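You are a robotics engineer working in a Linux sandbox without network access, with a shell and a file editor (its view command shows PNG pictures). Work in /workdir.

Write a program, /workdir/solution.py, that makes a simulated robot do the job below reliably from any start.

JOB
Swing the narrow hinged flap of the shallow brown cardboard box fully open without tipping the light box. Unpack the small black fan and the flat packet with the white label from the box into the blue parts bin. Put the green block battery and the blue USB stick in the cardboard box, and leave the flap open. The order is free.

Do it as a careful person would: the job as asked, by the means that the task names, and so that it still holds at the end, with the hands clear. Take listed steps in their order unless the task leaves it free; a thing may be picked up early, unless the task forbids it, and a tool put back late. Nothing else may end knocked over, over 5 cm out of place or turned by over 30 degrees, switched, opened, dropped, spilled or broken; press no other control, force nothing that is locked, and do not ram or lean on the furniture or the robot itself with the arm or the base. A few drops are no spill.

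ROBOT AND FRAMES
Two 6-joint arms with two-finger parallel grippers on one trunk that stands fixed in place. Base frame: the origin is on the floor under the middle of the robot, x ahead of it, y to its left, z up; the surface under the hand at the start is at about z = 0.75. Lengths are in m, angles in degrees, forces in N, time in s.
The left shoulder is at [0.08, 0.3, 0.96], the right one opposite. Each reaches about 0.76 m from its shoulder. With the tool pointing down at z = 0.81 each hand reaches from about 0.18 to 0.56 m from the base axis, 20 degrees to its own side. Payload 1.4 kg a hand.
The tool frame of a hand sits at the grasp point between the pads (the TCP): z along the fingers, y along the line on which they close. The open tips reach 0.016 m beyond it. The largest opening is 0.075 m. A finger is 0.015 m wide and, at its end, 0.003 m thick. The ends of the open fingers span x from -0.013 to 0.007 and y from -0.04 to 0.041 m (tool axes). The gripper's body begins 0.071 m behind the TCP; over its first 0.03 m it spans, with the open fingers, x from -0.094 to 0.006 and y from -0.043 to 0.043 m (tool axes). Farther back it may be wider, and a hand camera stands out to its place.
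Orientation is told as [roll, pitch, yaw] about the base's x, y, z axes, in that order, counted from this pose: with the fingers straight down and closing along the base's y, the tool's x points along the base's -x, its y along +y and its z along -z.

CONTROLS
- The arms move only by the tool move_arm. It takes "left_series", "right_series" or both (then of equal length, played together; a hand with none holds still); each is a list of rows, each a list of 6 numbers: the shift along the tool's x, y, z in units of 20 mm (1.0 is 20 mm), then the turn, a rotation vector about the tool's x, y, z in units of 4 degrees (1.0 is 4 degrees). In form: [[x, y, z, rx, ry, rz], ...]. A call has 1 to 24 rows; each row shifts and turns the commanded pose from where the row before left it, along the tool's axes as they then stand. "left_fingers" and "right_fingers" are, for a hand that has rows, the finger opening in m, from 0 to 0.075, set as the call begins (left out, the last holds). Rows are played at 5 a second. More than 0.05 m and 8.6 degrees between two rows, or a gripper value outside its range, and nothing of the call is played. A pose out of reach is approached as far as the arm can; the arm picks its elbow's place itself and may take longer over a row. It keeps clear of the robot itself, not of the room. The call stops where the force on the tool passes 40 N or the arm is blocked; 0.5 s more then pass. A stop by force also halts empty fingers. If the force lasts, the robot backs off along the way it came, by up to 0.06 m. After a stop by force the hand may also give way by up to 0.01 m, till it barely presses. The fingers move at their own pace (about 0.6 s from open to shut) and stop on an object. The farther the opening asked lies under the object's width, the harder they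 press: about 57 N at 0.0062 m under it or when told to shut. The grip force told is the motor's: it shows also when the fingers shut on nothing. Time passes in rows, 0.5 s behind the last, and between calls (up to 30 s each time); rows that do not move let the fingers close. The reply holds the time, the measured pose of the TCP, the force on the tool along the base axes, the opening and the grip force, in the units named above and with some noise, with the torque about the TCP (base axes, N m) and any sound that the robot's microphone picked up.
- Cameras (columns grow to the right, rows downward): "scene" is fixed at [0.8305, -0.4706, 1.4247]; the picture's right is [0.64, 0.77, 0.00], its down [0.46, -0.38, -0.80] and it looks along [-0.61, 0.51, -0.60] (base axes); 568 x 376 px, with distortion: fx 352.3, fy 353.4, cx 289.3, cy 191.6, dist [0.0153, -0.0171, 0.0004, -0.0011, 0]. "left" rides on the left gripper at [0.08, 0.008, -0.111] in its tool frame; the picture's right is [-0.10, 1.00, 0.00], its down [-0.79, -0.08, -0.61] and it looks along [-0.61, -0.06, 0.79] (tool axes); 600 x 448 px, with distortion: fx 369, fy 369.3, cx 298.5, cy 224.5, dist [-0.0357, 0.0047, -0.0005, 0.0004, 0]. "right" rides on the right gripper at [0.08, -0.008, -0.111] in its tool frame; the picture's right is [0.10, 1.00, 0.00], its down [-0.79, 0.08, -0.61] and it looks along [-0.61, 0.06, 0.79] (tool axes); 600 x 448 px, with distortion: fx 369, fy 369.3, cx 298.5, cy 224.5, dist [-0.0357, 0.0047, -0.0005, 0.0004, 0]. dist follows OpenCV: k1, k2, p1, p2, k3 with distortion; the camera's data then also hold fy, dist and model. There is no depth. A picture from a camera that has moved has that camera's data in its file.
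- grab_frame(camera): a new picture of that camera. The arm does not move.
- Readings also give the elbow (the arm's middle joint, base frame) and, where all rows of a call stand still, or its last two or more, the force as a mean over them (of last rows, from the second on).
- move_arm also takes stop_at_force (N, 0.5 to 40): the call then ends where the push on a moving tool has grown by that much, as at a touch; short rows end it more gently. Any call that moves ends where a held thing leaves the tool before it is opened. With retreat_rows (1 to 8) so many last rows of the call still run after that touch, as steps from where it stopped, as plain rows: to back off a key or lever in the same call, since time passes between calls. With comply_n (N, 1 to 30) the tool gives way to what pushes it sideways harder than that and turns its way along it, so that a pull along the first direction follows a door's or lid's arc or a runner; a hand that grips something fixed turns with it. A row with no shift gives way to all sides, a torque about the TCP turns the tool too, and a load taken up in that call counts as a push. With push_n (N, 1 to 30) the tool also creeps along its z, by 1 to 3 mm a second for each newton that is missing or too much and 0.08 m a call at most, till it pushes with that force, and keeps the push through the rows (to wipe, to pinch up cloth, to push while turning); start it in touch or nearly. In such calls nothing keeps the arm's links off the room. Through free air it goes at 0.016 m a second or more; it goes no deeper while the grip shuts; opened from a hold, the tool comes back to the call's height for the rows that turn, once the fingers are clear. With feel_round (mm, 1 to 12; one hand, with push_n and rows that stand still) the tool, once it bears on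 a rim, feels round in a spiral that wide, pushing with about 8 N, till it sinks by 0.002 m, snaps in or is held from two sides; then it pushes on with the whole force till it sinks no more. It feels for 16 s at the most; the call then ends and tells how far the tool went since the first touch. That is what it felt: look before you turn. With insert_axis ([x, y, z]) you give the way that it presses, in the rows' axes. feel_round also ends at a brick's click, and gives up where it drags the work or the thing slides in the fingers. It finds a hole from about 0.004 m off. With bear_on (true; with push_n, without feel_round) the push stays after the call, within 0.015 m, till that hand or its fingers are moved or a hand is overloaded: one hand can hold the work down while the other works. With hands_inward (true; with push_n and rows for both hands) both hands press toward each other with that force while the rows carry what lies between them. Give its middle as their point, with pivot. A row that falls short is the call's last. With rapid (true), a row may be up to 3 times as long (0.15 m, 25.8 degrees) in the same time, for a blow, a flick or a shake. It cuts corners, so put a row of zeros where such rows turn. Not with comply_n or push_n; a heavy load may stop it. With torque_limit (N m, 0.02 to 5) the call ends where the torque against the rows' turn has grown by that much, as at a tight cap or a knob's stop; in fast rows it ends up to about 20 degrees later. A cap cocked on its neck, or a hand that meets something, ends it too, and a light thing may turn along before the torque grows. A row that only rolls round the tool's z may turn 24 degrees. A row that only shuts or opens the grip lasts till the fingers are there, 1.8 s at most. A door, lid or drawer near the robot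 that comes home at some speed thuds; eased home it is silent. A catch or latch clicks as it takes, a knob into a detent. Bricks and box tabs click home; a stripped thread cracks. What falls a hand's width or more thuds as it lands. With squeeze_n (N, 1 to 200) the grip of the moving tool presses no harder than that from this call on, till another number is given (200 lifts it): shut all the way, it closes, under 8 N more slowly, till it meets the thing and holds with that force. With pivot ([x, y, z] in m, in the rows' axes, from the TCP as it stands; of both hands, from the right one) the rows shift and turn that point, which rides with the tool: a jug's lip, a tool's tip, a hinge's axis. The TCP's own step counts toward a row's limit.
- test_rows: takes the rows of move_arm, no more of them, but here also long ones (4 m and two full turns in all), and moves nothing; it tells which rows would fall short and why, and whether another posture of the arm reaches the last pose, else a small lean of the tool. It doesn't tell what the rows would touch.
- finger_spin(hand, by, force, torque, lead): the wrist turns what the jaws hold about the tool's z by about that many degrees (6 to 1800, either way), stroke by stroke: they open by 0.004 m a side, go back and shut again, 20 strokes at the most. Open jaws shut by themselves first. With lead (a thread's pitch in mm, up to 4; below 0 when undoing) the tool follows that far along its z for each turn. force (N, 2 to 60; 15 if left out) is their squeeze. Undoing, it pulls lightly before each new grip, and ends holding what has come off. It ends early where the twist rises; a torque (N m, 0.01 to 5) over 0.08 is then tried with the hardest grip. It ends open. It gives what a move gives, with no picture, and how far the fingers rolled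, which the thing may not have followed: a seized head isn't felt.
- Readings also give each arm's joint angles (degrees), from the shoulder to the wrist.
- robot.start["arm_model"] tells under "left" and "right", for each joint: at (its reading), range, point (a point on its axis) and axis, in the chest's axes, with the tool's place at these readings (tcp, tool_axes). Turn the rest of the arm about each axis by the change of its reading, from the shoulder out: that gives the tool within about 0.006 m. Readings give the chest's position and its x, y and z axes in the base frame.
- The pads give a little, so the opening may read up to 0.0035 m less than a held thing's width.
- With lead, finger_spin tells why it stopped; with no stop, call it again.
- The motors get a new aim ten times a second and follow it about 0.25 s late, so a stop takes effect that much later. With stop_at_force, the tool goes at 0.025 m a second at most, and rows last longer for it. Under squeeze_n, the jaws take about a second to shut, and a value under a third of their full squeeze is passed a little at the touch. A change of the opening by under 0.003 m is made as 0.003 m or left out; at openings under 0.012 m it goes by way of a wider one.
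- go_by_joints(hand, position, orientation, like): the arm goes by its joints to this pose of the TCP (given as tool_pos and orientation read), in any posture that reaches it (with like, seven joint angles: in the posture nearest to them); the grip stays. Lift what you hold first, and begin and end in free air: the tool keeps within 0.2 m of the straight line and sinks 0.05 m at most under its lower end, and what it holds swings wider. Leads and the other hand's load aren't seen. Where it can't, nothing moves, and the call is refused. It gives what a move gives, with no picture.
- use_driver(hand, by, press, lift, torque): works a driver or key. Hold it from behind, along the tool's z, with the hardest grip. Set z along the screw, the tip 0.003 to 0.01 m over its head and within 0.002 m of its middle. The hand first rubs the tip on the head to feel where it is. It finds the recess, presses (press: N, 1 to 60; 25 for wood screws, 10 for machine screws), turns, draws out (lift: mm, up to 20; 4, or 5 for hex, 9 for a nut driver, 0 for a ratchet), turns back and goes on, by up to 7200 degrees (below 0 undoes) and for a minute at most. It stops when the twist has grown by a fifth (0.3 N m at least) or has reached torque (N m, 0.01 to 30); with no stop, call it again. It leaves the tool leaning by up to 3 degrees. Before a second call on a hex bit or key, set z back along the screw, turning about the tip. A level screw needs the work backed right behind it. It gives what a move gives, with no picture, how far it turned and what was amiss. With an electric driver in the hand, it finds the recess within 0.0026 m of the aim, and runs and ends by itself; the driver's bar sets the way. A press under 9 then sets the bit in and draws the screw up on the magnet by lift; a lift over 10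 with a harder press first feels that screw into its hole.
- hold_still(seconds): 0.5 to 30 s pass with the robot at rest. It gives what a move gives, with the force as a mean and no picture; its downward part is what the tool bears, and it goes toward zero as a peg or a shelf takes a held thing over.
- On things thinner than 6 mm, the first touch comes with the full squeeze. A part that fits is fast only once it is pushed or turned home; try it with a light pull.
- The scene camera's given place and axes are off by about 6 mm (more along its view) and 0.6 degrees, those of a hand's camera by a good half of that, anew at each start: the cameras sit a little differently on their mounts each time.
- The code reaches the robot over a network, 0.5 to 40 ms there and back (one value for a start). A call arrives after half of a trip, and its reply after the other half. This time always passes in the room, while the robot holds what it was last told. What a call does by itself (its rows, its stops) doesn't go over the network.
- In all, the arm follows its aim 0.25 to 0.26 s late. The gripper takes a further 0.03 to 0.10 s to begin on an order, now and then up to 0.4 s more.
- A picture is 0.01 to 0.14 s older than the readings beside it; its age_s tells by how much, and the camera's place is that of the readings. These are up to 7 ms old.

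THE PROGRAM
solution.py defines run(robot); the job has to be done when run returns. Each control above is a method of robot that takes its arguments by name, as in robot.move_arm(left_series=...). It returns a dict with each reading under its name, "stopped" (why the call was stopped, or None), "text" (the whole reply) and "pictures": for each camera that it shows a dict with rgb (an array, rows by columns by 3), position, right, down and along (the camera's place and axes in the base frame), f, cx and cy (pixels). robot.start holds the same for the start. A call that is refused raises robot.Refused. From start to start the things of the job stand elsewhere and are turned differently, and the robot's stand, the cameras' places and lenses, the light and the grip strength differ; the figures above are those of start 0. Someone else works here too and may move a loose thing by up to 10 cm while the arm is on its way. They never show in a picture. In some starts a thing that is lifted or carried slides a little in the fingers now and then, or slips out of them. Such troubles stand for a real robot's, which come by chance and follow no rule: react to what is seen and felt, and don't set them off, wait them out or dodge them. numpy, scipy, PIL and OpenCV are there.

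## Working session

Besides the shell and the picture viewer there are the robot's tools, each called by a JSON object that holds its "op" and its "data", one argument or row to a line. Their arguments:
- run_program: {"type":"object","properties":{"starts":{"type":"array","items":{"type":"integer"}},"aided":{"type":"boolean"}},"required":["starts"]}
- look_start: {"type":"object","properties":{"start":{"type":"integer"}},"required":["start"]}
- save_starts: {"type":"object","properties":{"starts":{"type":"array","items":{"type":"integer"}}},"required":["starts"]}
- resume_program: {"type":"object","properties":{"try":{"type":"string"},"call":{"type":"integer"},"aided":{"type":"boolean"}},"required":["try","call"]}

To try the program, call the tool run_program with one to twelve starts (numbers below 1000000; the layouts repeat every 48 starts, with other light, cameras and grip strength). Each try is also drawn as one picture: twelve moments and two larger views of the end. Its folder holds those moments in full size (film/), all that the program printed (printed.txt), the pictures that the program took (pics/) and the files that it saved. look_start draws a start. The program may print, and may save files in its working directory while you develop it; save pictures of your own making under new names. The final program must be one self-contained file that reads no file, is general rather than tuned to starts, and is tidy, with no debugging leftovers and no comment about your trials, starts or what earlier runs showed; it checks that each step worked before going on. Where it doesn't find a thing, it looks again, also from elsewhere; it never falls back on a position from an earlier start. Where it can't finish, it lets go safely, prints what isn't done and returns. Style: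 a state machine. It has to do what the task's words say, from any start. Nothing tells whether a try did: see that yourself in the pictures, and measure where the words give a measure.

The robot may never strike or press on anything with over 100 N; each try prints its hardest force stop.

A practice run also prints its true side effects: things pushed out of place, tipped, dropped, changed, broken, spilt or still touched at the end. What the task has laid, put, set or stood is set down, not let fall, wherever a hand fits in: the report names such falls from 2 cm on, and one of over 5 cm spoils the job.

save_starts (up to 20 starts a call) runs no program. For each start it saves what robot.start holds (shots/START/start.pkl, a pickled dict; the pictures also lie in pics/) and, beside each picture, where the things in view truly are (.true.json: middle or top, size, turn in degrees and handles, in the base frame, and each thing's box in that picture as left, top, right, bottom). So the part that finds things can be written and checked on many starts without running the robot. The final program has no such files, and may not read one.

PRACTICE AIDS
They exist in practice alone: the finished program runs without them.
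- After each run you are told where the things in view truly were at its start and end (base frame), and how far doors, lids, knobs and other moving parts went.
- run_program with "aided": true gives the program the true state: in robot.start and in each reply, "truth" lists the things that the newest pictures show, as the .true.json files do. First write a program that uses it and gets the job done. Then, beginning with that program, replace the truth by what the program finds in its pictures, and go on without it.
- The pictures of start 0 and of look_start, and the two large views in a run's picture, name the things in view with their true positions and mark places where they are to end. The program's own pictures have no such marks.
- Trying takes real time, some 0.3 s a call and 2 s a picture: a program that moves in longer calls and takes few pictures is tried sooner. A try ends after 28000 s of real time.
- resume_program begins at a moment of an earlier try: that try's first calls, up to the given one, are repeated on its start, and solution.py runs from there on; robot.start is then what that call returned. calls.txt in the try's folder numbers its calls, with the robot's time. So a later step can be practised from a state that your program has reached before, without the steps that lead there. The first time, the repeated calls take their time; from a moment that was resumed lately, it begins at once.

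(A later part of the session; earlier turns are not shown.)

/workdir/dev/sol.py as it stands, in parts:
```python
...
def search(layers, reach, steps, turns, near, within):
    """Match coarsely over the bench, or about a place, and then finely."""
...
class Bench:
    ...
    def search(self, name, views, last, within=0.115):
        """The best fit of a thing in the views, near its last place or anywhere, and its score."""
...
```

{"op": "run_program", "data": {
  "starts": [41,42,44,45,38,59,61,62],
  "aided": true
}}

```text
start 41: the program ran to its end; ended at 543 s after 199 calls; force stops 0; side effects: none; picture: runs/023_start41/film.png
truly, at the start (base frame, m): mailer flap middle [0.48, -0.183, 0.784], turned to 190.0 degrees (shut 190.0, open 0.0); spare case fan middle [0.456, -0.167, 0.766], turned -88.0 degrees; blue parts bin middle [0.329, 0.238, 0.812], turned -11.0 degrees; screw packet middle [0.465, -0.105, 0.76], turned 0.0 degrees; block battery middle [0.282, 0.07, 0.774], turned -171.0 degrees; open mailer box top [0.465, -0.125, 0.754], turned -90.0 degrees; usb stick middle [0.356, 0.054, 0.754], turned 29.0 degrees; open desktop computer middle [0.407, -0.398, 0.919], turned -161.0 degrees; usb plug middle [0.494, -0.283, 0.754], turned -155.0 degrees; ctrl key middle [0.319, -0.521, 0.767], slid to -0.0 (shut 0.0, open 0.003); cross screwdriver middle [0.535, 0.295, 0.765], turned -86.0 degrees; shift key middle [0.337, -0.533, 0.768], slid to -0.0 (shut 0.0, open 0.003); open mailer box middle [0.465, -0.125, 0.765], turned -88.0 degrees; keyboard and mouse receiver middle [0.581, -0.361, 1.039], turned -161.0 degrees; usb lead middle [0.58, -0.138, 0.768]; hard drive middle [0.592, 0.455, 0.76], turned -89.0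 degrees
truly, at the end (base frame, m): mailer flap middle [0.482, -0.223, 0.77], turned to 0.2 degrees (shut 190.0, open 0.0); spare case fan middle [0.315, 0.174, 0.766], turned -100.0 degrees; blue parts bin middle [0.329, 0.238, 0.812], turned -11.0 degrees; screw packet middle [0.338, 0.284, 0.76], turned -101.0 degrees; block battery middle [0.402, -0.13, 0.778], turned 62.0 degrees; open mailer box top [0.465, -0.125, 0.754], turned -90.0 degrees; usb stick middle [0.51, -0.134, 0.758], turned 91.0 degrees; open desktop computer middle [0.407, -0.398, 0.919], turned -161.0 degrees; disc tray middle [0.254, -0.411, 0.844], slid to 0.0 (shut 0.0, open 0.09); usb plug middle [0.464, -0.311, 0.757], turned -179.0 degrees; open mailer box middle [0.465, -0.125, 0.765], turned -88.0 degrees; keyboard and mouse receiver middle [0.581, -0.361, 1.039], turned -161.0 degrees; ctrl key middle [0.319, -0.521, 0.767], slid to -0.0 (shut 0.0, open 0.003); shift key middle [0.337, -0.533, 0.768], slid to -0.0 (shut 0.0, open 0.003); usb lead middle [0.575, -0.187, 0.762]; cross screwdriver middle [0.535, 0.295, 0.765], turned -86.0 degrees
truly, parts that move: mailer flap turns from 190 (shut) to 0 (open) degrees: 190 at the start, -0 to 190 on the way, 0.2 at the end; ctrl key slides from 0 (shut) to 3 (open) mm: -0 at the start, -0 to -0 on the way, -0 at the end; shift key slides from 0 (shut) to 3 (open) mm: -0 at the start, -0 to -0 on the way, -0 at the end; dock clone button slides from 0 (shut) to 2 (open) mm: -0 at the start, -0 to -0 on the way, -0 at the end; dock test button slides from 0 (shut) to 2 (open) mm: -0 at the start, -0 to -0 on the way, -0 at the end; dock erase button slides from 0 (shut) to 2 (open) mm: -0 at the start, -0 to -0 on the way, -0 at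 the end; disc tray slides from 0 (shut) to 90 (open) mm: 0 at the start, 0 to 0 on the way, 0 at the end
done

start 42: the program ran to its end; ended at 557 s after 211 calls; force stops 0; side effects: none; picture: runs/023_start42/film.png
truly, at the start (base frame, m): mailer flap middle [0.48, -0.183, 0.784], turned to 190.0 degrees (shut 190.0, open 0.0); spare case fan middle [0.456, -0.167, 0.766], turned -88.0 degrees; blue parts bin middle [0.364, 0.273, 0.812], turned 3.0 degrees; screw packet middle [0.465, -0.105, 0.76], turned 0.0 degrees; block battery middle [0.397, 0.029, 0.774], turned -121.0 degrees; open mailer box top [0.465, -0.125, 0.754], turned -90.0 degrees; usb stick middle [0.33, 0.074, 0.754], turned 164.0 degrees; open desktop computer middle [0.407, -0.398, 0.919], turned -161.0 degrees; cross screwdriver middle [0.535, 0.295, 0.765], turned -86.0 degrees; usb plug middle [0.494, -0.283, 0.754], turned -155.0 degrees; ctrl key middle [0.319, -0.521, 0.767], slid to -0.0 (shut 0.0, open 0.003); shift key middle [0.337, -0.533, 0.768], slid to -0.0 (shut 0.0, open 0.003); caps key middle [0.356, -0.53, 0.769], slid to -0.0 (shut 0.0, open 0.003); tab key middle [0.375, -0.529, 0.77], slid to -0.0 (shut 0.0, open 0.003); open mailer box middle [0.465, -0.125, 0.765], turned -88.0 degrees; fn key middle [0.317, -0.545, 0.767], slid to -0.0 (shut 0.0, open 0.003)
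truly, at the end (base frame, m): mailer flap middle [0.483, -0.223, 0.77], turned to 0.3 degrees (shut 190.0, open 0.0); spare case fan middle [0.362, 0.319, 0.766], turned -86.0 degrees; blue parts bin middle [0.363, 0.272, 0.812], turned 3.0 degrees; screw packet middle [0.369, 0.213, 0.76], turned 93.0 degrees; block battery middle [0.403, -0.128, 0.778], turned 152.0 degrees; open mailer box top [0.466, -0.125, 0.754], turned -90.0 degrees; usb stick middle [0.483, -0.124, 0.758], turned 31.0 degrees; open desktop computer middle [0.407, -0.398, 0.919], turned -161.0 degrees; disc tray middle [0.254, -0.411, 0.844], slid to 0.0 (shut 0.0, open 0.09); usb plug middle [0.464, -0.31, 0.758], turned 180.0 degrees; open mailer box middle [0.466, -0.125, 0.765], turned -88.0 degrees; keyboard and mouse receiver middle [0.581, -0.361, 1.039], turned -161.0 degrees; ctrl key middle [0.319, -0.521, 0.767], slid to -0.0 (shut 0.0, open 0.003); shift key middle [0.337, -0.533, 0.768], slid to -0.0 (shut 0.0, open 0.003); caps key middle [0.356, -0.53, 0.769], slid to -0.0 (shut 0.0, open 0.003); tab key middle [0.375, -0.529, 0.77], slid to -0.0 (shut 0.0, open 0.003)
truly, parts that move: mailer flap turns from 190 (shut) to 0 (open) degrees: 190 at the start, -0 to 190 on the way, 0.3 at the end; ctrl key slides from 0 (shut) to 3 (open) mm: -0 at the start, -0 to -0 on the way, -0 at the end; shift key slides from 0 (shut) to 3 (open) mm: -0 at the start, -0 to -0 on the way, -0 at the end; caps key slides from 0 (shut) to 3 (open) mm: -0 at the start, -0 to -0 on the way, -0 at the end; tab key slides from 0 (shut) to 3 (open) mm: -0 at the start, -0 to -0 on the way, -0 at the end; fn key slides from 0 (shut) to 3 (open) mm: -0 at the start, -0 to -0 on the way, -0 at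 the end; letter z key slides from 0 (shut) to 3 (open) mm: -0 at the start, -0 to -0 on the way, -0 at the end; dock clone button slides from 0 (shut) to 2 (open) mm: -0 at the start, -0 to -0 on the way, -0 at the end
done

start 44: the program ran to its end; ended at 577 s after 218 calls; force stops 0; side effects: none; picture: runs/023_start44/film.png
truly, at the start (base frame, m): mailer flap middle [0.58, -0.183, 0.784], turned to 190.0 degrees (shut 190.0, open 0.0); spare case fan middle [0.556, -0.167, 0.766], turned -88.0 degrees; blue parts bin middle [0.47, 0.292, 0.812], turned -30.0 degrees; screw packet middle [0.565, -0.105, 0.76], turned 0.0 degrees; block battery middle [0.432, 0.062, 0.774], turned 86.0 degrees; open mailer box top [0.565, -0.125, 0.754], turned -90.0 degrees; usb stick middle [0.497, 0.042, 0.754], turned 27.0 degrees; open desktop computer middle [0.507, -0.398, 0.919], turned -161.0 degrees; hard drive middle [0.37, -0.408, 1.009], turned -161.0 degrees; memory module middle [0.468, -0.432, 1.001], turned -161.0 degrees; usb plug middle [0.594, -0.283, 0.754], turned -155.0 degrees; open mailer box middle [0.565, -0.125, 0.765], turned -88.0 degrees; keyboard and mouse receiver middle [0.681, -0.361, 1.039], turned -161.0 degrees; usb lead middle [0.68, -0.138, 0.768]; cross screwdriver middle [0.635, 0.295, 0.765], turned -86.0 degrees; grey network lead middle [0.718, -0.196, 0.755]
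truly, at the end (base frame, m): mailer flap middle [0.588, -0.223, 0.771], turned to 1.7 degrees (shut 190.0, open 0.0); spare case fan middle [0.438, 0.234, 0.766], turned 60.0 degrees; blue parts bin middle [0.47, 0.292, 0.812], turned -30.0 degrees; screw packet middle [0.469, 0.289, 0.76], turned -30.0 degrees; block battery middle [0.508, -0.113, 0.778], turned -88.0 degrees; open mailer box top [0.57, -0.126, 0.754], turned -89.0 degrees; usb stick middle [0.586, -0.127, 0.758], turned 2.0 degrees; hard drive middle [0.37, -0.408, 1.009], turned -161.0 degrees; disc tray middle [0.354, -0.411, 0.844], slid to 0.0 (shut 0.0, open 0.09); disc eject button middle [0.304, -0.429, 0.855], slid to -0.0 (shut 0.0, open 0.002); memory module middle [0.468, -0.432, 1.001], turned -161.0 degrees; open desktop computer middle [0.507, -0.398, 0.919], turned -161.0 degrees; usb plug middle [0.565, -0.31, 0.758], turned -179.0 degrees; open mailer box middle [0.57, -0.126, 0.765], turned -87.0 degrees; keyboard and mouse receiver middle [0.681, -0.361, 1.039], turned -161.0 degrees; cross screwdriver middle [0.635, 0.295, 0.765], turned -86.0 degrees
truly, parts that move: mailer flap turns from 190 (shut) to 0 (open) degrees: 190 at the start, -0 to 190 on the way, 1.7 at the end; dock erase button slides from 0 (shut) to 2 (open) mm: -0 at the start, -0 to -0 on the way, -0 at the end; dock test button slides from 0 (shut) to 2 (open) mm: -0 at the start, -0 to -0 on the way, -0 at the end; dock clone button slides from 0 (shut) to 2 (open) mm: -0 at the start, -0 to -0 on the way, -0 at the end; disc tray slides from 0 (shut) to 90 (open) mm: 0 at the start, 0 to 0 on the way, 0 at the end; disc eject button slides from 0 (shut) to 2 (open) mm: -0 at the start, -0 to -0 on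 the way, -0 at the end
done

start 45: the program ran to its end; ended at 569 s after 206 calls; force stops 0; side effects: none; picture: runs/023_start45/film.png
truly, at the start (base frame, m): mailer flap middle [0.48, -0.183, 0.784], turned to 190.0 degrees (shut 190.0, open 0.0); spare case fan middle [0.456, -0.167, 0.766], turned -88.0 degrees; blue parts bin middle [0.365, 0.258, 0.812], turned 3.0 degrees; screw packet middle [0.465, -0.105, 0.76], turned 0.0 degrees; block battery middle [0.292, 0.027, 0.774], turned 85.0 degrees; open mailer box top [0.465, -0.125, 0.754], turned -90.0 degrees; usb stick middle [0.337, 0.065, 0.754], turned -104.0 degrees; open desktop computer middle [0.407, -0.398, 0.919], turned -161.0 degrees; hard drive middle [0.27, -0.408, 1.009], turned -161.0 degrees; cross screwdriver middle [0.535, 0.295, 0.765], turned -86.0 degrees; usb plug middle [0.494, -0.283, 0.754], turned -155.0 degrees; open mailer box middle [0.465, -0.125, 0.765], turned -88.0 degrees; hard drive middle [0.592, 0.455, 0.76], turned -89.0 degrees; dock test button middle [0.659, 0.32, 0.777], slid to -0.0 (shut 0.0, open 0.002); dock erase button middle [0.659, 0.275, 0.777], slid to -0.0 (shut 0.0, open 0.002); dock clone button middle [0.659, 0.365, 0.777], slid to -0.0 (shut 0.0, open 0.002)
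truly, at the end (base frame, m): mailer flap middle [0.483, -0.224, 0.77], turned to 0.5 degrees (shut 190.0, open 0.0); spare case fan middle [0.369, 0.192, 0.766], turned -177.0 degrees; blue parts bin middle [0.364, 0.258, 0.812], turned 3.0 degrees; screw packet middle [0.364, 0.303, 0.76], turned 93.0 degrees; block battery middle [0.495, -0.127, 0.778], turned 91.0 degrees; usb stick middle [0.432, -0.149, 0.758], turned -119.0 degrees; hard drive middle [0.27, -0.408, 1.009], turned -161.0 degrees; open desktop computer middle [0.407, -0.398, 0.919], turned -161.0 degrees; disc tray middle [0.254, -0.411, 0.844], slid to 0.0 (shut 0.0, open 0.09); usb plug middle [0.462, -0.31, 0.758], turned 179.0 degrees; open mailer box middle [0.467, -0.126, 0.765], turned -88.0 degrees; cross screwdriver middle [0.535, 0.295, 0.765], turned -86.0 degrees; usb lead middle [0.575, -0.188, 0.762]; hard drive middle [0.592, 0.455, 0.76], turned -89.0 degrees; grey network lead middle [0.618, -0.196, 0.755]; hard drive middle [0.593, 0.584, 0.76], turned -91.0 degrees
truly, parts that move: mailer flap turns from 190 (shut) to 0 (open) degrees: 190 at the start, -0 to 190 on the way, 0.5 at the end; dock test button slides from 0 (shut) to 2 (open) mm: -0 at the start, -0 to -0 on the way, -0 at the end; dock erase button slides from 0 (shut) to 2 (open) mm: -0 at the start, -0 to -0 on the way, -0 at the end; dock clone button slides from 0 (shut) to 2 (open) mm: -0 at the start, -0 to -0 on the way, -0 at the end; disc tray slides from 0 (shut) to 90 (open) mm: 0 at the start, 0 to 0 on the way, 0 at the end
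done

start 38: the program ran to its end; ended at 608 s after 230 calls; force stops 0; side effects: none; picture: runs/023_start38/film.png
truly, at the start (base frame, m): mailer flap middle [0.58, -0.183, 0.784], turned to 190.0 degrees (shut 190.0, open 0.0); spare case fan middle [0.556, -0.167, 0.766], turned -88.0 degrees; blue parts bin middle [0.484, 0.346, 0.812], turned 7.0 degrees; screw packet middle [0.565, -0.105, 0.76], turned 0.0 degrees; block battery middle [0.441, 0.047, 0.774], turned -43.0 degrees; open mailer box top [0.565, -0.125, 0.754], turned -90.0 degrees; usb stick middle [0.534, 0.144, 0.754], turned -101.0 degrees; open desktop computer middle [0.507, -0.398, 0.919], turned -161.0 degrees; usb plug middle [0.594, -0.283, 0.754], turned -155.0 degrees; open mailer box middle [0.565, -0.125, 0.765], turned -88.0 degrees; usb lead middle [0.68, -0.138, 0.768]; cross screwdriver middle [0.635, 0.295, 0.765], turned -86.0 degrees; grey network lead middle [0.718, -0.196, 0.755]; grey network lead middle [0.741, -0.208, 0.756]; grey network lead middle [0.761, -0.236, 0.757]; cable tie middle [0.784, -0.284, 0.752], turned -22.0 degrees
truly, at the end (base frame, m): mailer flap middle [0.585, -0.223, 0.771], turned to 1.8 degrees (shut 190.0, open 0.0); spare case fan middle [0.471, 0.494, 0.766], turned 97.0 degrees; blue parts bin middle [0.478, 0.435, 0.812], turned 6.0 degrees; screw packet middle [0.485, 0.388, 0.76], turned -83.0 degrees; block battery middle [0.524, -0.13, 0.778], turned -58.0 degrees; open mailer box top [0.569, -0.125, 0.754], turned -90.0 degrees; usb stick middle [0.582, -0.155, 0.758], turned -88.0 degrees; hard drive middle [0.37, -0.408, 1.009], turned -161.0 degrees; disc tray middle [0.354, -0.411,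 0.844], slid to 0.0 (shut 0.0, open 0.09); disc eject button middle [0.304, -0.429, 0.855], slid to -0.0 (shut 0.0, open 0.002); open desktop computer middle [0.507, -0.398, 0.919], turned -161.0 degrees; usb plug middle [0.564, -0.309, 0.758], turned 179.0 degrees; open mailer box middle [0.569, -0.125, 0.765], turned -88.0 degrees; cross screwdriver middle [0.635, 0.295, 0.765], turned -86.0 degrees; usb lead middle [0.677, -0.186, 0.762]
truly, parts that move: mailer flap turns from 190 (shut) to 0 (open) degrees: 190 at the start, -0 to 190 on the way, 1.8 at the end; dock test button slides from 0 (shut) to 2 (open) mm: -0 at the start, -0 to -0 on the way, -0 at the end; dock clone button slides from 0 (shut) to 2 (open) mm: -0 at the start, -0 to -0 on the way, -0 at the end; dock erase button slides from 0 (shut) to 2 (open) mm: -0 at the start, -0 to -0 on the way, -0 at the end; disc tray slides from 0 (shut) to 90 (open) mm: 0 at the start, 0 to 0 on the way, 0 at the end; disc eject button slides from 0 (shut) to 2 (open) mm: -0 at the start, -0 to -0 on the way, -0 at the end
done

start 59: the program ran to its end; ended at 510 s after 202 calls; force stops 0; side effects: none; picture: runs/023_start59/film.png
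truly, at the start (base frame, m): mailer flap middle [0.63, -0.133, 0.784], turned to 190.0 degrees (shut 190.0, open 0.0); spare case fan middle [0.606, -0.117, 0.766], turned -88.0 degrees; blue parts bin middle [0.502, 0.279, 0.812], turned -108.0 degrees; screw packet middle [0.615, -0.055, 0.76], turned 0.0 degrees; block battery middle [0.559, 0.06, 0.774], turned 62.0 degrees; open mailer box top [0.615, -0.075, 0.754], turned -90.0 degrees; usb stick middle [0.467, 0.079, 0.754], turned -128.0 degrees; hard drive middle [0.42, -0.358, 1.009], turned -161.0 degrees; open desktop computer middle [0.557, -0.348, 0.919], turned -161.0 degrees; ctrl key middle [0.469, -0.471, 0.767], slid to -0.0 (shut 0.0, open 0.003); usb plug middle [0.644, -0.233, 0.754], turned -155.0 degrees; open mailer box middle [0.615, -0.075, 0.765], turned -88.0 degrees; shift key middle [0.487, -0.483, 0.768], slid to -0.0 (shut 0.0, open 0.003); caps key middle [0.506, -0.48, 0.769], slid to -0.0 (shut 0.0, open 0.003); fn key middle [0.467, -0.495, 0.767], slid to -0.0 (shut 0.0, open 0.003); tab key middle [0.525, -0.479, 0.77], slid to -0.0 (shut 0.0, open 0.003)
truly, at the end (base frame, m): mailer flap middle [0.635, -0.177, 0.771], turned to 1.8 degrees (shut 190.0, open 0.0); spare case fan middle [0.446, 0.298, 0.766], turned 162.0 degrees; blue parts bin middle [0.502, 0.279, 0.812], turned -108.0 degrees; screw packet middle [0.521, 0.276, 0.76], turned -18.0 degrees; block battery middle [0.552, -0.084, 0.778], turned 63.0 degrees; open mailer box top [0.617, -0.079, 0.754], turned -89.0 degrees; usb stick middle [0.609, -0.11, 0.758], turned -178.0 degrees; hard drive middle [0.42, -0.358, 1.009], turned -161.0 degrees; disc eject button middle [0.354, -0.379, 0.855],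 slid to -0.0 (shut 0.0, open 0.002); disc tray middle [0.404, -0.361, 0.844], slid to 0.0 (shut 0.0, open 0.09); open desktop computer middle [0.557, -0.348, 0.919], turned -161.0 degrees; ctrl key middle [0.469, -0.471, 0.767], slid to -0.0 (shut 0.0, open 0.003); fn key middle [0.467, -0.495, 0.767], slid to -0.0 (shut 0.0, open 0.003); shift key middle [0.487, -0.483, 0.768], slid to -0.0 (shut 0.0, open 0.003); caps key middle [0.506, -0.48, 0.769], slid to -0.0 (shut 0.0, open 0.003); tab key middle [0.525, -0.479, 0.77], slid to -0.0 (shut 0.0, open 0.003)
truly, parts that move: mailer flap turns from 190 (shut) to 0 (open) degrees: 190 at the start, -0 to 190 on the way, 1.8 at the end; ctrl key slides from 0 (shut) to 3 (open) mm: -0 at the start, -0 to -0 on the way, -0 at the end; shift key slides from 0 (shut) to 3 (open) mm: -0 at the start, -0 to -0 on the way, -0 at the end; caps key slides from 0 (shut) to 3 (open) mm: -0 at the start, -0 to -0 on the way, -0 at the end; fn key slides from 0 (shut) to 3 (open) mm: -0 at the start, -0 to -0 on the way, -0 at the end; tab key slides from 0 (shut) to 3 (open) mm: -0 at the start, -0 to -0 on the way, -0 at the end; grave key slides from 0 (shut) to 3 (open) mm: -0 at the start, -0 to -0 on the way, -0 at the end; esc key slides from 0 (shut) to 3 (open) mm: -0 at the start, -0 to -0 on the way, -0 at the end
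done

start 61: the program ran to its end; ended at 480 s after 189 calls; force stops 0; side effects: none; picture: runs/023_start61/film.png
truly, at the start (base frame, m): mailer flap middle [0.21, -0.469, 0.784], turned to 190.0 degrees (shut 190.0, open 0.0); spare case fan middle [0.204, -0.441, 0.766], turned -133.0 degrees; blue parts bin middle [0.478, -0.003, 0.812], turned -130.0 degrees; screw packet middle [0.255, -0.403, 0.76], turned -45.0 degrees; block battery middle [0.264, -0.247, 0.774], turned 77.0 degrees; open mailer box top [0.24, -0.417, 0.754], turned -135.0 degrees; usb stick middle [0.327, -0.243, 0.754], turned 49.0 degrees; cable tie middle [0.283, -0.684, 0.752], turned -67.0 degrees; monitor power cord middle [0.283, -0.805, 0.764]; grey network lead middle [0.322, -0.686, 0.755]; grey network lead middle [0.3, -0.634, 0.757]; grey network lead middle [0.306, -0.6, 0.756]; grey network lead middle [0.298, -0.576, 0.755]; video lead middle [0.028, -0.782, 0.794]; computer power cord middle [0.407, -0.687, 0.772]; usb plug middle [0.15, -0.549, 0.754], turned 160.0 degrees
truly, at the end (base frame, m): mailer flap middle [0.192, -0.497, 0.771], turned to 2.2 degrees (shut 190.0, open 0.0); spare case fan middle [0.525, -0.041, 0.766], turned -37.0 degrees; blue parts bin middle [0.477, -0.003, 0.812], turned -130.0 degrees; screw packet middle [0.443, 0.027, 0.76], turned -131.0 degrees; block battery middle [0.223, -0.389, 0.778], turned 42.0 degrees; open mailer box top [0.257, -0.422, 0.754], turned -141.0 degrees; usb stick middle [0.279, -0.449, 0.758], turned -49.0 degrees; open mailer box middle [0.257, -0.422, 0.765], turned -139.0 degrees; usb lead middle [0.278, -0.544, 0.761]; grey network lead middle [0.298, -0.576,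 0.755]; grey network lead middle [0.306, -0.6, 0.756]; usb plug middle [0.113, -0.547, 0.757], turned 137.0 degrees; far usb plug middle [0.442, -0.47, 0.754], turned 34.0 degrees; grey network lead middle [0.3, -0.634, 0.757]; open desktop computer middle [0.006, -0.569, 0.919], turned 154.0 degrees; memory module middle [0.439, -0.325, 0.752], turned -43.0 degrees
truly, parts that move: mailer flap turns from 190 (shut) to 0 (open) degrees: 190 at the start, -0 to 190 on the way, 2.2 at the end; dock erase button slides from 0 (shut) to 2 (open) mm: -0 at the start, -0 to -0 on the way, -0 at the end; dock test button slides from 0 (shut) to 2 (open) mm: -0 at the start, -0 to -0 on the way, -0 at the end; dock clone button slides from 0 (shut) to 2 (open) mm: -0 at the start, -0 to -0 on the way, -0 at the end
done

start 62: the program ran to its end; ended at 475 s after 182 calls; force stops 0; side effects: none; picture: runs/023_start62/film.png
truly, at the start (base frame, m): mailer flap middle [0.21, -0.469, 0.784], turned to 190.0 degrees (shut 190.0, open 0.0); spare case fan middle [0.204, -0.441, 0.766], turned -133.0 degrees; blue parts bin middle [0.39, -0.099, 0.812], turned 40.0 degrees; screw packet middle [0.255, -0.403, 0.76], turned -45.0 degrees; block battery middle [0.312, -0.24, 0.774], turned -167.0 degrees; open mailer box top [0.24, -0.417, 0.754], turned -135.0 degrees; usb stick middle [0.339, -0.304, 0.754], turned -142.0 degrees; cable tie middle [0.283, -0.684, 0.752], turned -67.0 degrees; grey network lead middle [0.322, -0.686, 0.755]; monitor power cord middle [0.283, -0.805, 0.764]; grey network lead middle [0.3, -0.634, 0.757]; grey network lead middle [0.306, -0.6, 0.756]; grey network lead middle [0.298, -0.576, 0.755];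 computer power cord middle [0.407, -0.687, 0.772]; usb plug middle [0.15, -0.549, 0.754], turned 160.0 degrees; video lead middle [0.028, -0.782, 0.794]
truly, at the end (base frame, m): mailer flap middle [0.2, -0.489, 0.771], turned to 2.1 degrees (shut 190.0, open 0.0); spare case fan middle [0.349, -0.052, 0.766], turned 130.0 degrees; blue parts bin middle [0.39, -0.099, 0.812], turned 40.0 degrees; screw packet middle [0.418, -0.131, 0.76], turned 131.0 degrees; block battery middle [0.286, -0.443, 0.778], turned -174.0 degrees; open mailer box top [0.272, -0.42, 0.754], turned -146.0 degrees; usb stick middle [0.23, -0.395, 0.758], turned -114.0 degrees; open mailer box middle [0.272, -0.42, 0.765], turned -144.0 degrees; usb lead middle [0.28, -0.543, 0.761]; grey network lead middle [0.298, -0.576, 0.755]; grey network lead middle [0.306, -0.6, 0.756]; far usb plug middle [0.441, -0.469, 0.754], turned 35.0 degrees; usb plug middle [0.115, -0.545, 0.757], turned 141.0 degrees; grey network lead middle [0.3, -0.634, 0.757]; memory module middle [0.439, -0.325, 0.752], turned -43.0 degrees; open desktop computer middle [0.006, -0.569, 0.919], turned 154.0 degrees
truly, parts that move: mailer flap turns from 190 (shut) to 0 (open) degrees: 190 at the start, 0.8 to 190 on the way, 2.1 at the end; dock erase button slides from 0 (shut) to 2 (open) mm: -0 at the start, -0 to -0 on the way, -0 at the end; dock test button slides from 0 (shut) to 2 (open) mm: -0 at the start, -0 to -0 on the way, -0 at the end; dock clone button slides from 0 (shut) to 2 (open) mm: -0 at the start, -0 to -0 on the way, -0 at the end
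done
```

```bash
cd /workdir && cat dev/runsum.sh; cat > dev/odd.py <<'E'
import sys,re,glob
for n in sys.argv[1:]:
  for d in sorted(glob.glob('/workdir/runs/%s_start*'%n)):
    st='';out=[]
    for i,l in enumerate(open(d+'/log.txt')):
        m=re.search(r'#\d+ ([A-Z_]{4,}) ?(.*)',l)
        if m:
            st=m.group(1)+' '+m.group(2)
            if m.group(1) in('TROUBLE','FIND','DRAG','LET_GO'): out.append('%d %s'%(i+1,st[:70]))
        m=re.search(r'play (\w) \d+ \[(.*?)\] miss \[(.*?)\] w(\S+) F \[(.*?)\]',l)
        if m:
            ms=[float(x) for x in m.group(3).split()];F=[float(x) for x in m.group(5).split()]
            if max(abs(ms[0]),abs(ms[1]))>7 or ms[2]>7 or max(map(abs,F))>17: out.append('%d %s: %s'%(i+1,st[:16],l[l.index('play'):].strip()[:75]))
        if '!!' in l and 'left the tool' not in l: out.append('%d %s: %s'%(i+1,st[:16],l[l.index('!!'):].strip()[:90]))
    print(d[-12:],*out,sep='\n    ')
E
python dev/odd.py 022 023
```

```text
#!/bin/bash
# short digest of runs: dev/runsum.sh 015
cd /workdir; for d in runs/$1_*; do echo "== $d $(tail -1 $d/log.txt | cut -c1-16)"; grep -E 'TROUBLE|!!|  plan |FIND|  flap |fits|LET_GO' $d/log.txt | cut -c1-${2:-130}; done
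/022_start33
/022_start35
    89 FIND fan bin
    188 FIND fan fan
    334 PLACE battery: play r 10 [569 -175 844] miss [2.0 0.9 10.4] w16.9 F [2 1 1]
/022_start36
    125 PLACE fan: play r 8 [360 99 783] miss [0.6 -1.4 13.5] w59.4 F [-2 0 5]
    126 PLACE fan: play r 2 [360 99 784] miss [0.2 -1.7 14.9] w71.5 F [0 2 0] {'right_fingers'
    213 PLACE packet: play r 2 [360 101 775] miss [1.9 0.5 9.4] w66.2 F [-1 -2 -0] {'right_finger
/022_start37
/022_start38
    117 TROUBLE the right hand was stopped: stopped in row 9 (right hand): the
    122 FIND fan fan
    154 TROUBLE the right hand was stopped: stopped in row 6 (right hand): the
    192 PLACE packet: play r 11 [404 117 817] miss [2.4 -0.2 10.6] w57.2 F [2 -0 5]
    195 PLACE packet: play r 2 [392 122 771] miss [-8.2 3.0 4.1] w65.9 F [3 2 3] {'right_fingers'
    201 FIND packet packet
    277 PICK packet: play l 8 [405 117 793] miss [7.9 -4.4 12.5] w70.9 F [-2 -0 8]
    278 TROUBLE the fingers met something on the way down
    424 FIND fan fan
/022_start39
/022_start40
    67 OPEN_FLAP flap: play r 10 [568 -169 804] miss [1.4 0.5 8.0] w0.0 F [3 2 2]
/022_start46
    123 PLACE fan: play r 9 [442 40 776] miss [1.4 0.2 7.2] w59.4 F [-0 0 4]
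    304 FIND battery battery
/023_start38
/023_start41
    132 FIND fan fan
    303 FIND stick stick
/023_start42
    244 FIND packet packet
/023_start44
    22 CALIBRATE survey: play r 22 [329 1 955] miss [0.5 2.2 7.8] w74.9 F [-2 -2 -2]
    23 CALIBRATE survey: play r 22 [307 72 1016] miss [0.2 -0.6 8.4] w74.9 F [1 -1 0]
    43 CALIBRATE survey: play l 10 [560 230 949] miss [13.0 2.8 2.4] w74.9 F [-14 -4 -4]
    45 CALIBRATE survey: play l 20 [478 138 946] miss [-8.6 -2.5 1.4] w74.9 F [8 -2 1]
    46 CALIBRATE survey: play l 20 [422 78 930] miss [-9.0 -1.2 3.4] w74.9 F [3 -4 -1]
    217 PLACE packet: play r 8 [400 -1 775] miss [1.4 -1.4 7.3] w54.0 F [-2 -2 5]
    244 FIND packet packet
/023_start45
/023_start59
    128 PLACE fan: play r 9 [426 1 782] miss [-1.1 0.7 8.8] w62.6 F [-0 0 3]
/023_start61
    299 FIND stick stick
/023_start62
```

```bash
cd /workdir && sed -n 40,46p runs/023_start44/log.txt | cut -c1-150; for x in "023_start41 132" "023_start41 303" "023_start42 244" "023_start44 244" "023_start61 299" "022_start46 304" "022_start35 188" "022_start35 89"; do set -- $x; echo "== $x"; sed -n "$(($2-4)),$(($2+4))p" runs/$1/log.txt | grep -v "  play\|    view" | cut -c1-140; done
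```

```text
  76/117 #33     view 13 left
  78/119 #34     play l 9 [419 219 1030] miss [-3.1 0.9 2.7] w74.9 F [-4 2 -3] 
  78/121 #35     view 14 left
  81/124 #36     play l 10 [560 230 949] miss [13.0 2.8 2.4] w74.9 F [-14 -4 -4] 
  81/125 #37     view 15 left
  89/135 #38     play l 20 [478 138 946] miss [-8.6 -2.5 1.4] w74.9 F [8 -2 1] 
  93/139 #39     play l 20 [422 78 930] miss [-9.0 -1.2 3.4] w74.9 F [3 -4 -1] 
== 023_start41 132
 219/409 #83   see bin [28, 29] 0.58 [328 251 812] yaw 78 [235 148 125] err [-1 13 0] moved [3 11]
 219/410 #83   see fan [28] 0.15 [314 180 766] yaw 172 [60 60 25] err [-1 6 0] moved [2 -1]
 219/410 #83 FIND fan fan
 227/422 #86   see fan [30] 0.83 [310 173 766] yaw 79 [60 60 25] err [-5 -1 0] moved [-3 -8]
== 023_start41 303
 447/830 #160   see stick [53] 0.26 [424 37 754] yaw 25 [44 18 9] err [-17 -6 0] moved [80 -11]
 447/830 #160   stay stick [53] -0.00 [344 48 754] yaw 73 [44 18 9] err [-97 5 0] moved [-0 -0]
 450/834 #161 FIND stick stick
 453/838 #163   see stick [54] 0.35 [373 -59 758] yaw 0 [44 18 9] err [-75 -101 4] moved [28 -108]
 453/838 #163   stay stick [54] -0.00 [344 48 754] yaw 108 [44 18 9] err [-104 6 0] moved [-0 -0]
== 023_start42 244
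 368/668 #135   see packet [44] 0.52 [313 -51 756] yaw 30 [55 45 12] err [9 4 0] moved [-7 -52]
 368/668 #135   stay packet [44] -0.03 [326 8 756] yaw 163 [55 45 12] err [22 63 0] moved [6 8]
 372/672 #136 FIND packet packet
 374/676 #138   see packet [45] 0.79 [310 -53 756] yaw 30 [55 45 12] err [6 2 0] moved [-10 -54]
 374/676 #138   stay packet [45] -0.01 [320 8 756] yaw 3 [55 45 12] err [16 63 0] moved [-0 7]
== 023_start44 244
 374/703 #138   see packet [44] 0.42 [387 -31 756] yaw 60 [55 45 12] err [-4 6 0] moved [-15 -25]
 374/703 #138   stay packet [44] 0.21 [396 -15 756] yaw 60 [55 45 12] err [5 22 0] moved [-5 -9]
 377/707 #139 FIND packet packet
== 023_start61 299
 407/782 #159   see stick [51] 0.54 [374 -260 754] yaw 64 [44 18 9] err [-4 1 0] moved [52 -18]
 407/782 #159   stay stick [51] -0.00 [322 -242 754] yaw 108 [44 18 9] err [-56 19 0] moved [-0 -0]
 411/786 #160 FIND stick stick
 414/791 #162   see stick [52] 0.87 [372 -260 754] yaw 64 [44 18 9] err [-6 1 0] moved [50 -18]
 414/791 #162   stay stick [52] -0.00 [322 -242 754] yaw 108 [44 18 9] err [-56 19 0] moved [-0 -0]
== 022_start46 304
 436/841 #160   see battery [52] 0.33 [452 68 772] yaw 89 [26 18 45] err [-62 -63 -2] moved [-57 -62]
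 436/842 #160   stay battery [52] -0.00 [509 130 772] yaw -13 [26 18 45] err [-5 -1 -2] moved [-0 -0]
 443/845 #161 FIND battery battery
 446/851 #163   see battery [53] 0.95 [509 129 772] yaw 7 [26 18 45] err [-5 -2 -2] moved [0 -1]
 446/851 #163 PLAN battery
== 022_start35 188
 301/565 #114   see bin [37, 38] 0.61 [419 247 812] yaw 107 [235 148 125] err [4 1 0] moved [0 0]
 301/568 #114   see fan [37] 0.27 [401 304 766] yaw 108 [60 60 25] err [2 0 0] moved [1 1]
 301/568 #114 FIND fan fan
 305/574 #116   see fan [39] 0.84 [400 306 766] yaw 17 [60 60 25] err [1 2 0] moved [-0 3]
 305/574 #116 APPROACH fan
== 022_start35 89
 167/296 #61   see fan [21, 22] 0.68 [511 -220 766] yaw 0 [60 60 25] err [4 -2 0] moved [1 -3]
 167/297 #61   see packet [21, 22] 0.89 [519 -156 760] yaw 0 [55 45 12] err [4 0 0] moved [-0 -2]
 167/297 #61   flap 203
 167/297 #61 APPROACH fan
 167/297 #61 FIND fan bin
 173/307 #63   see bin [23] 0.68 [416 247 812] yaw 108 [235 148 125] err [1 1 0] 
```

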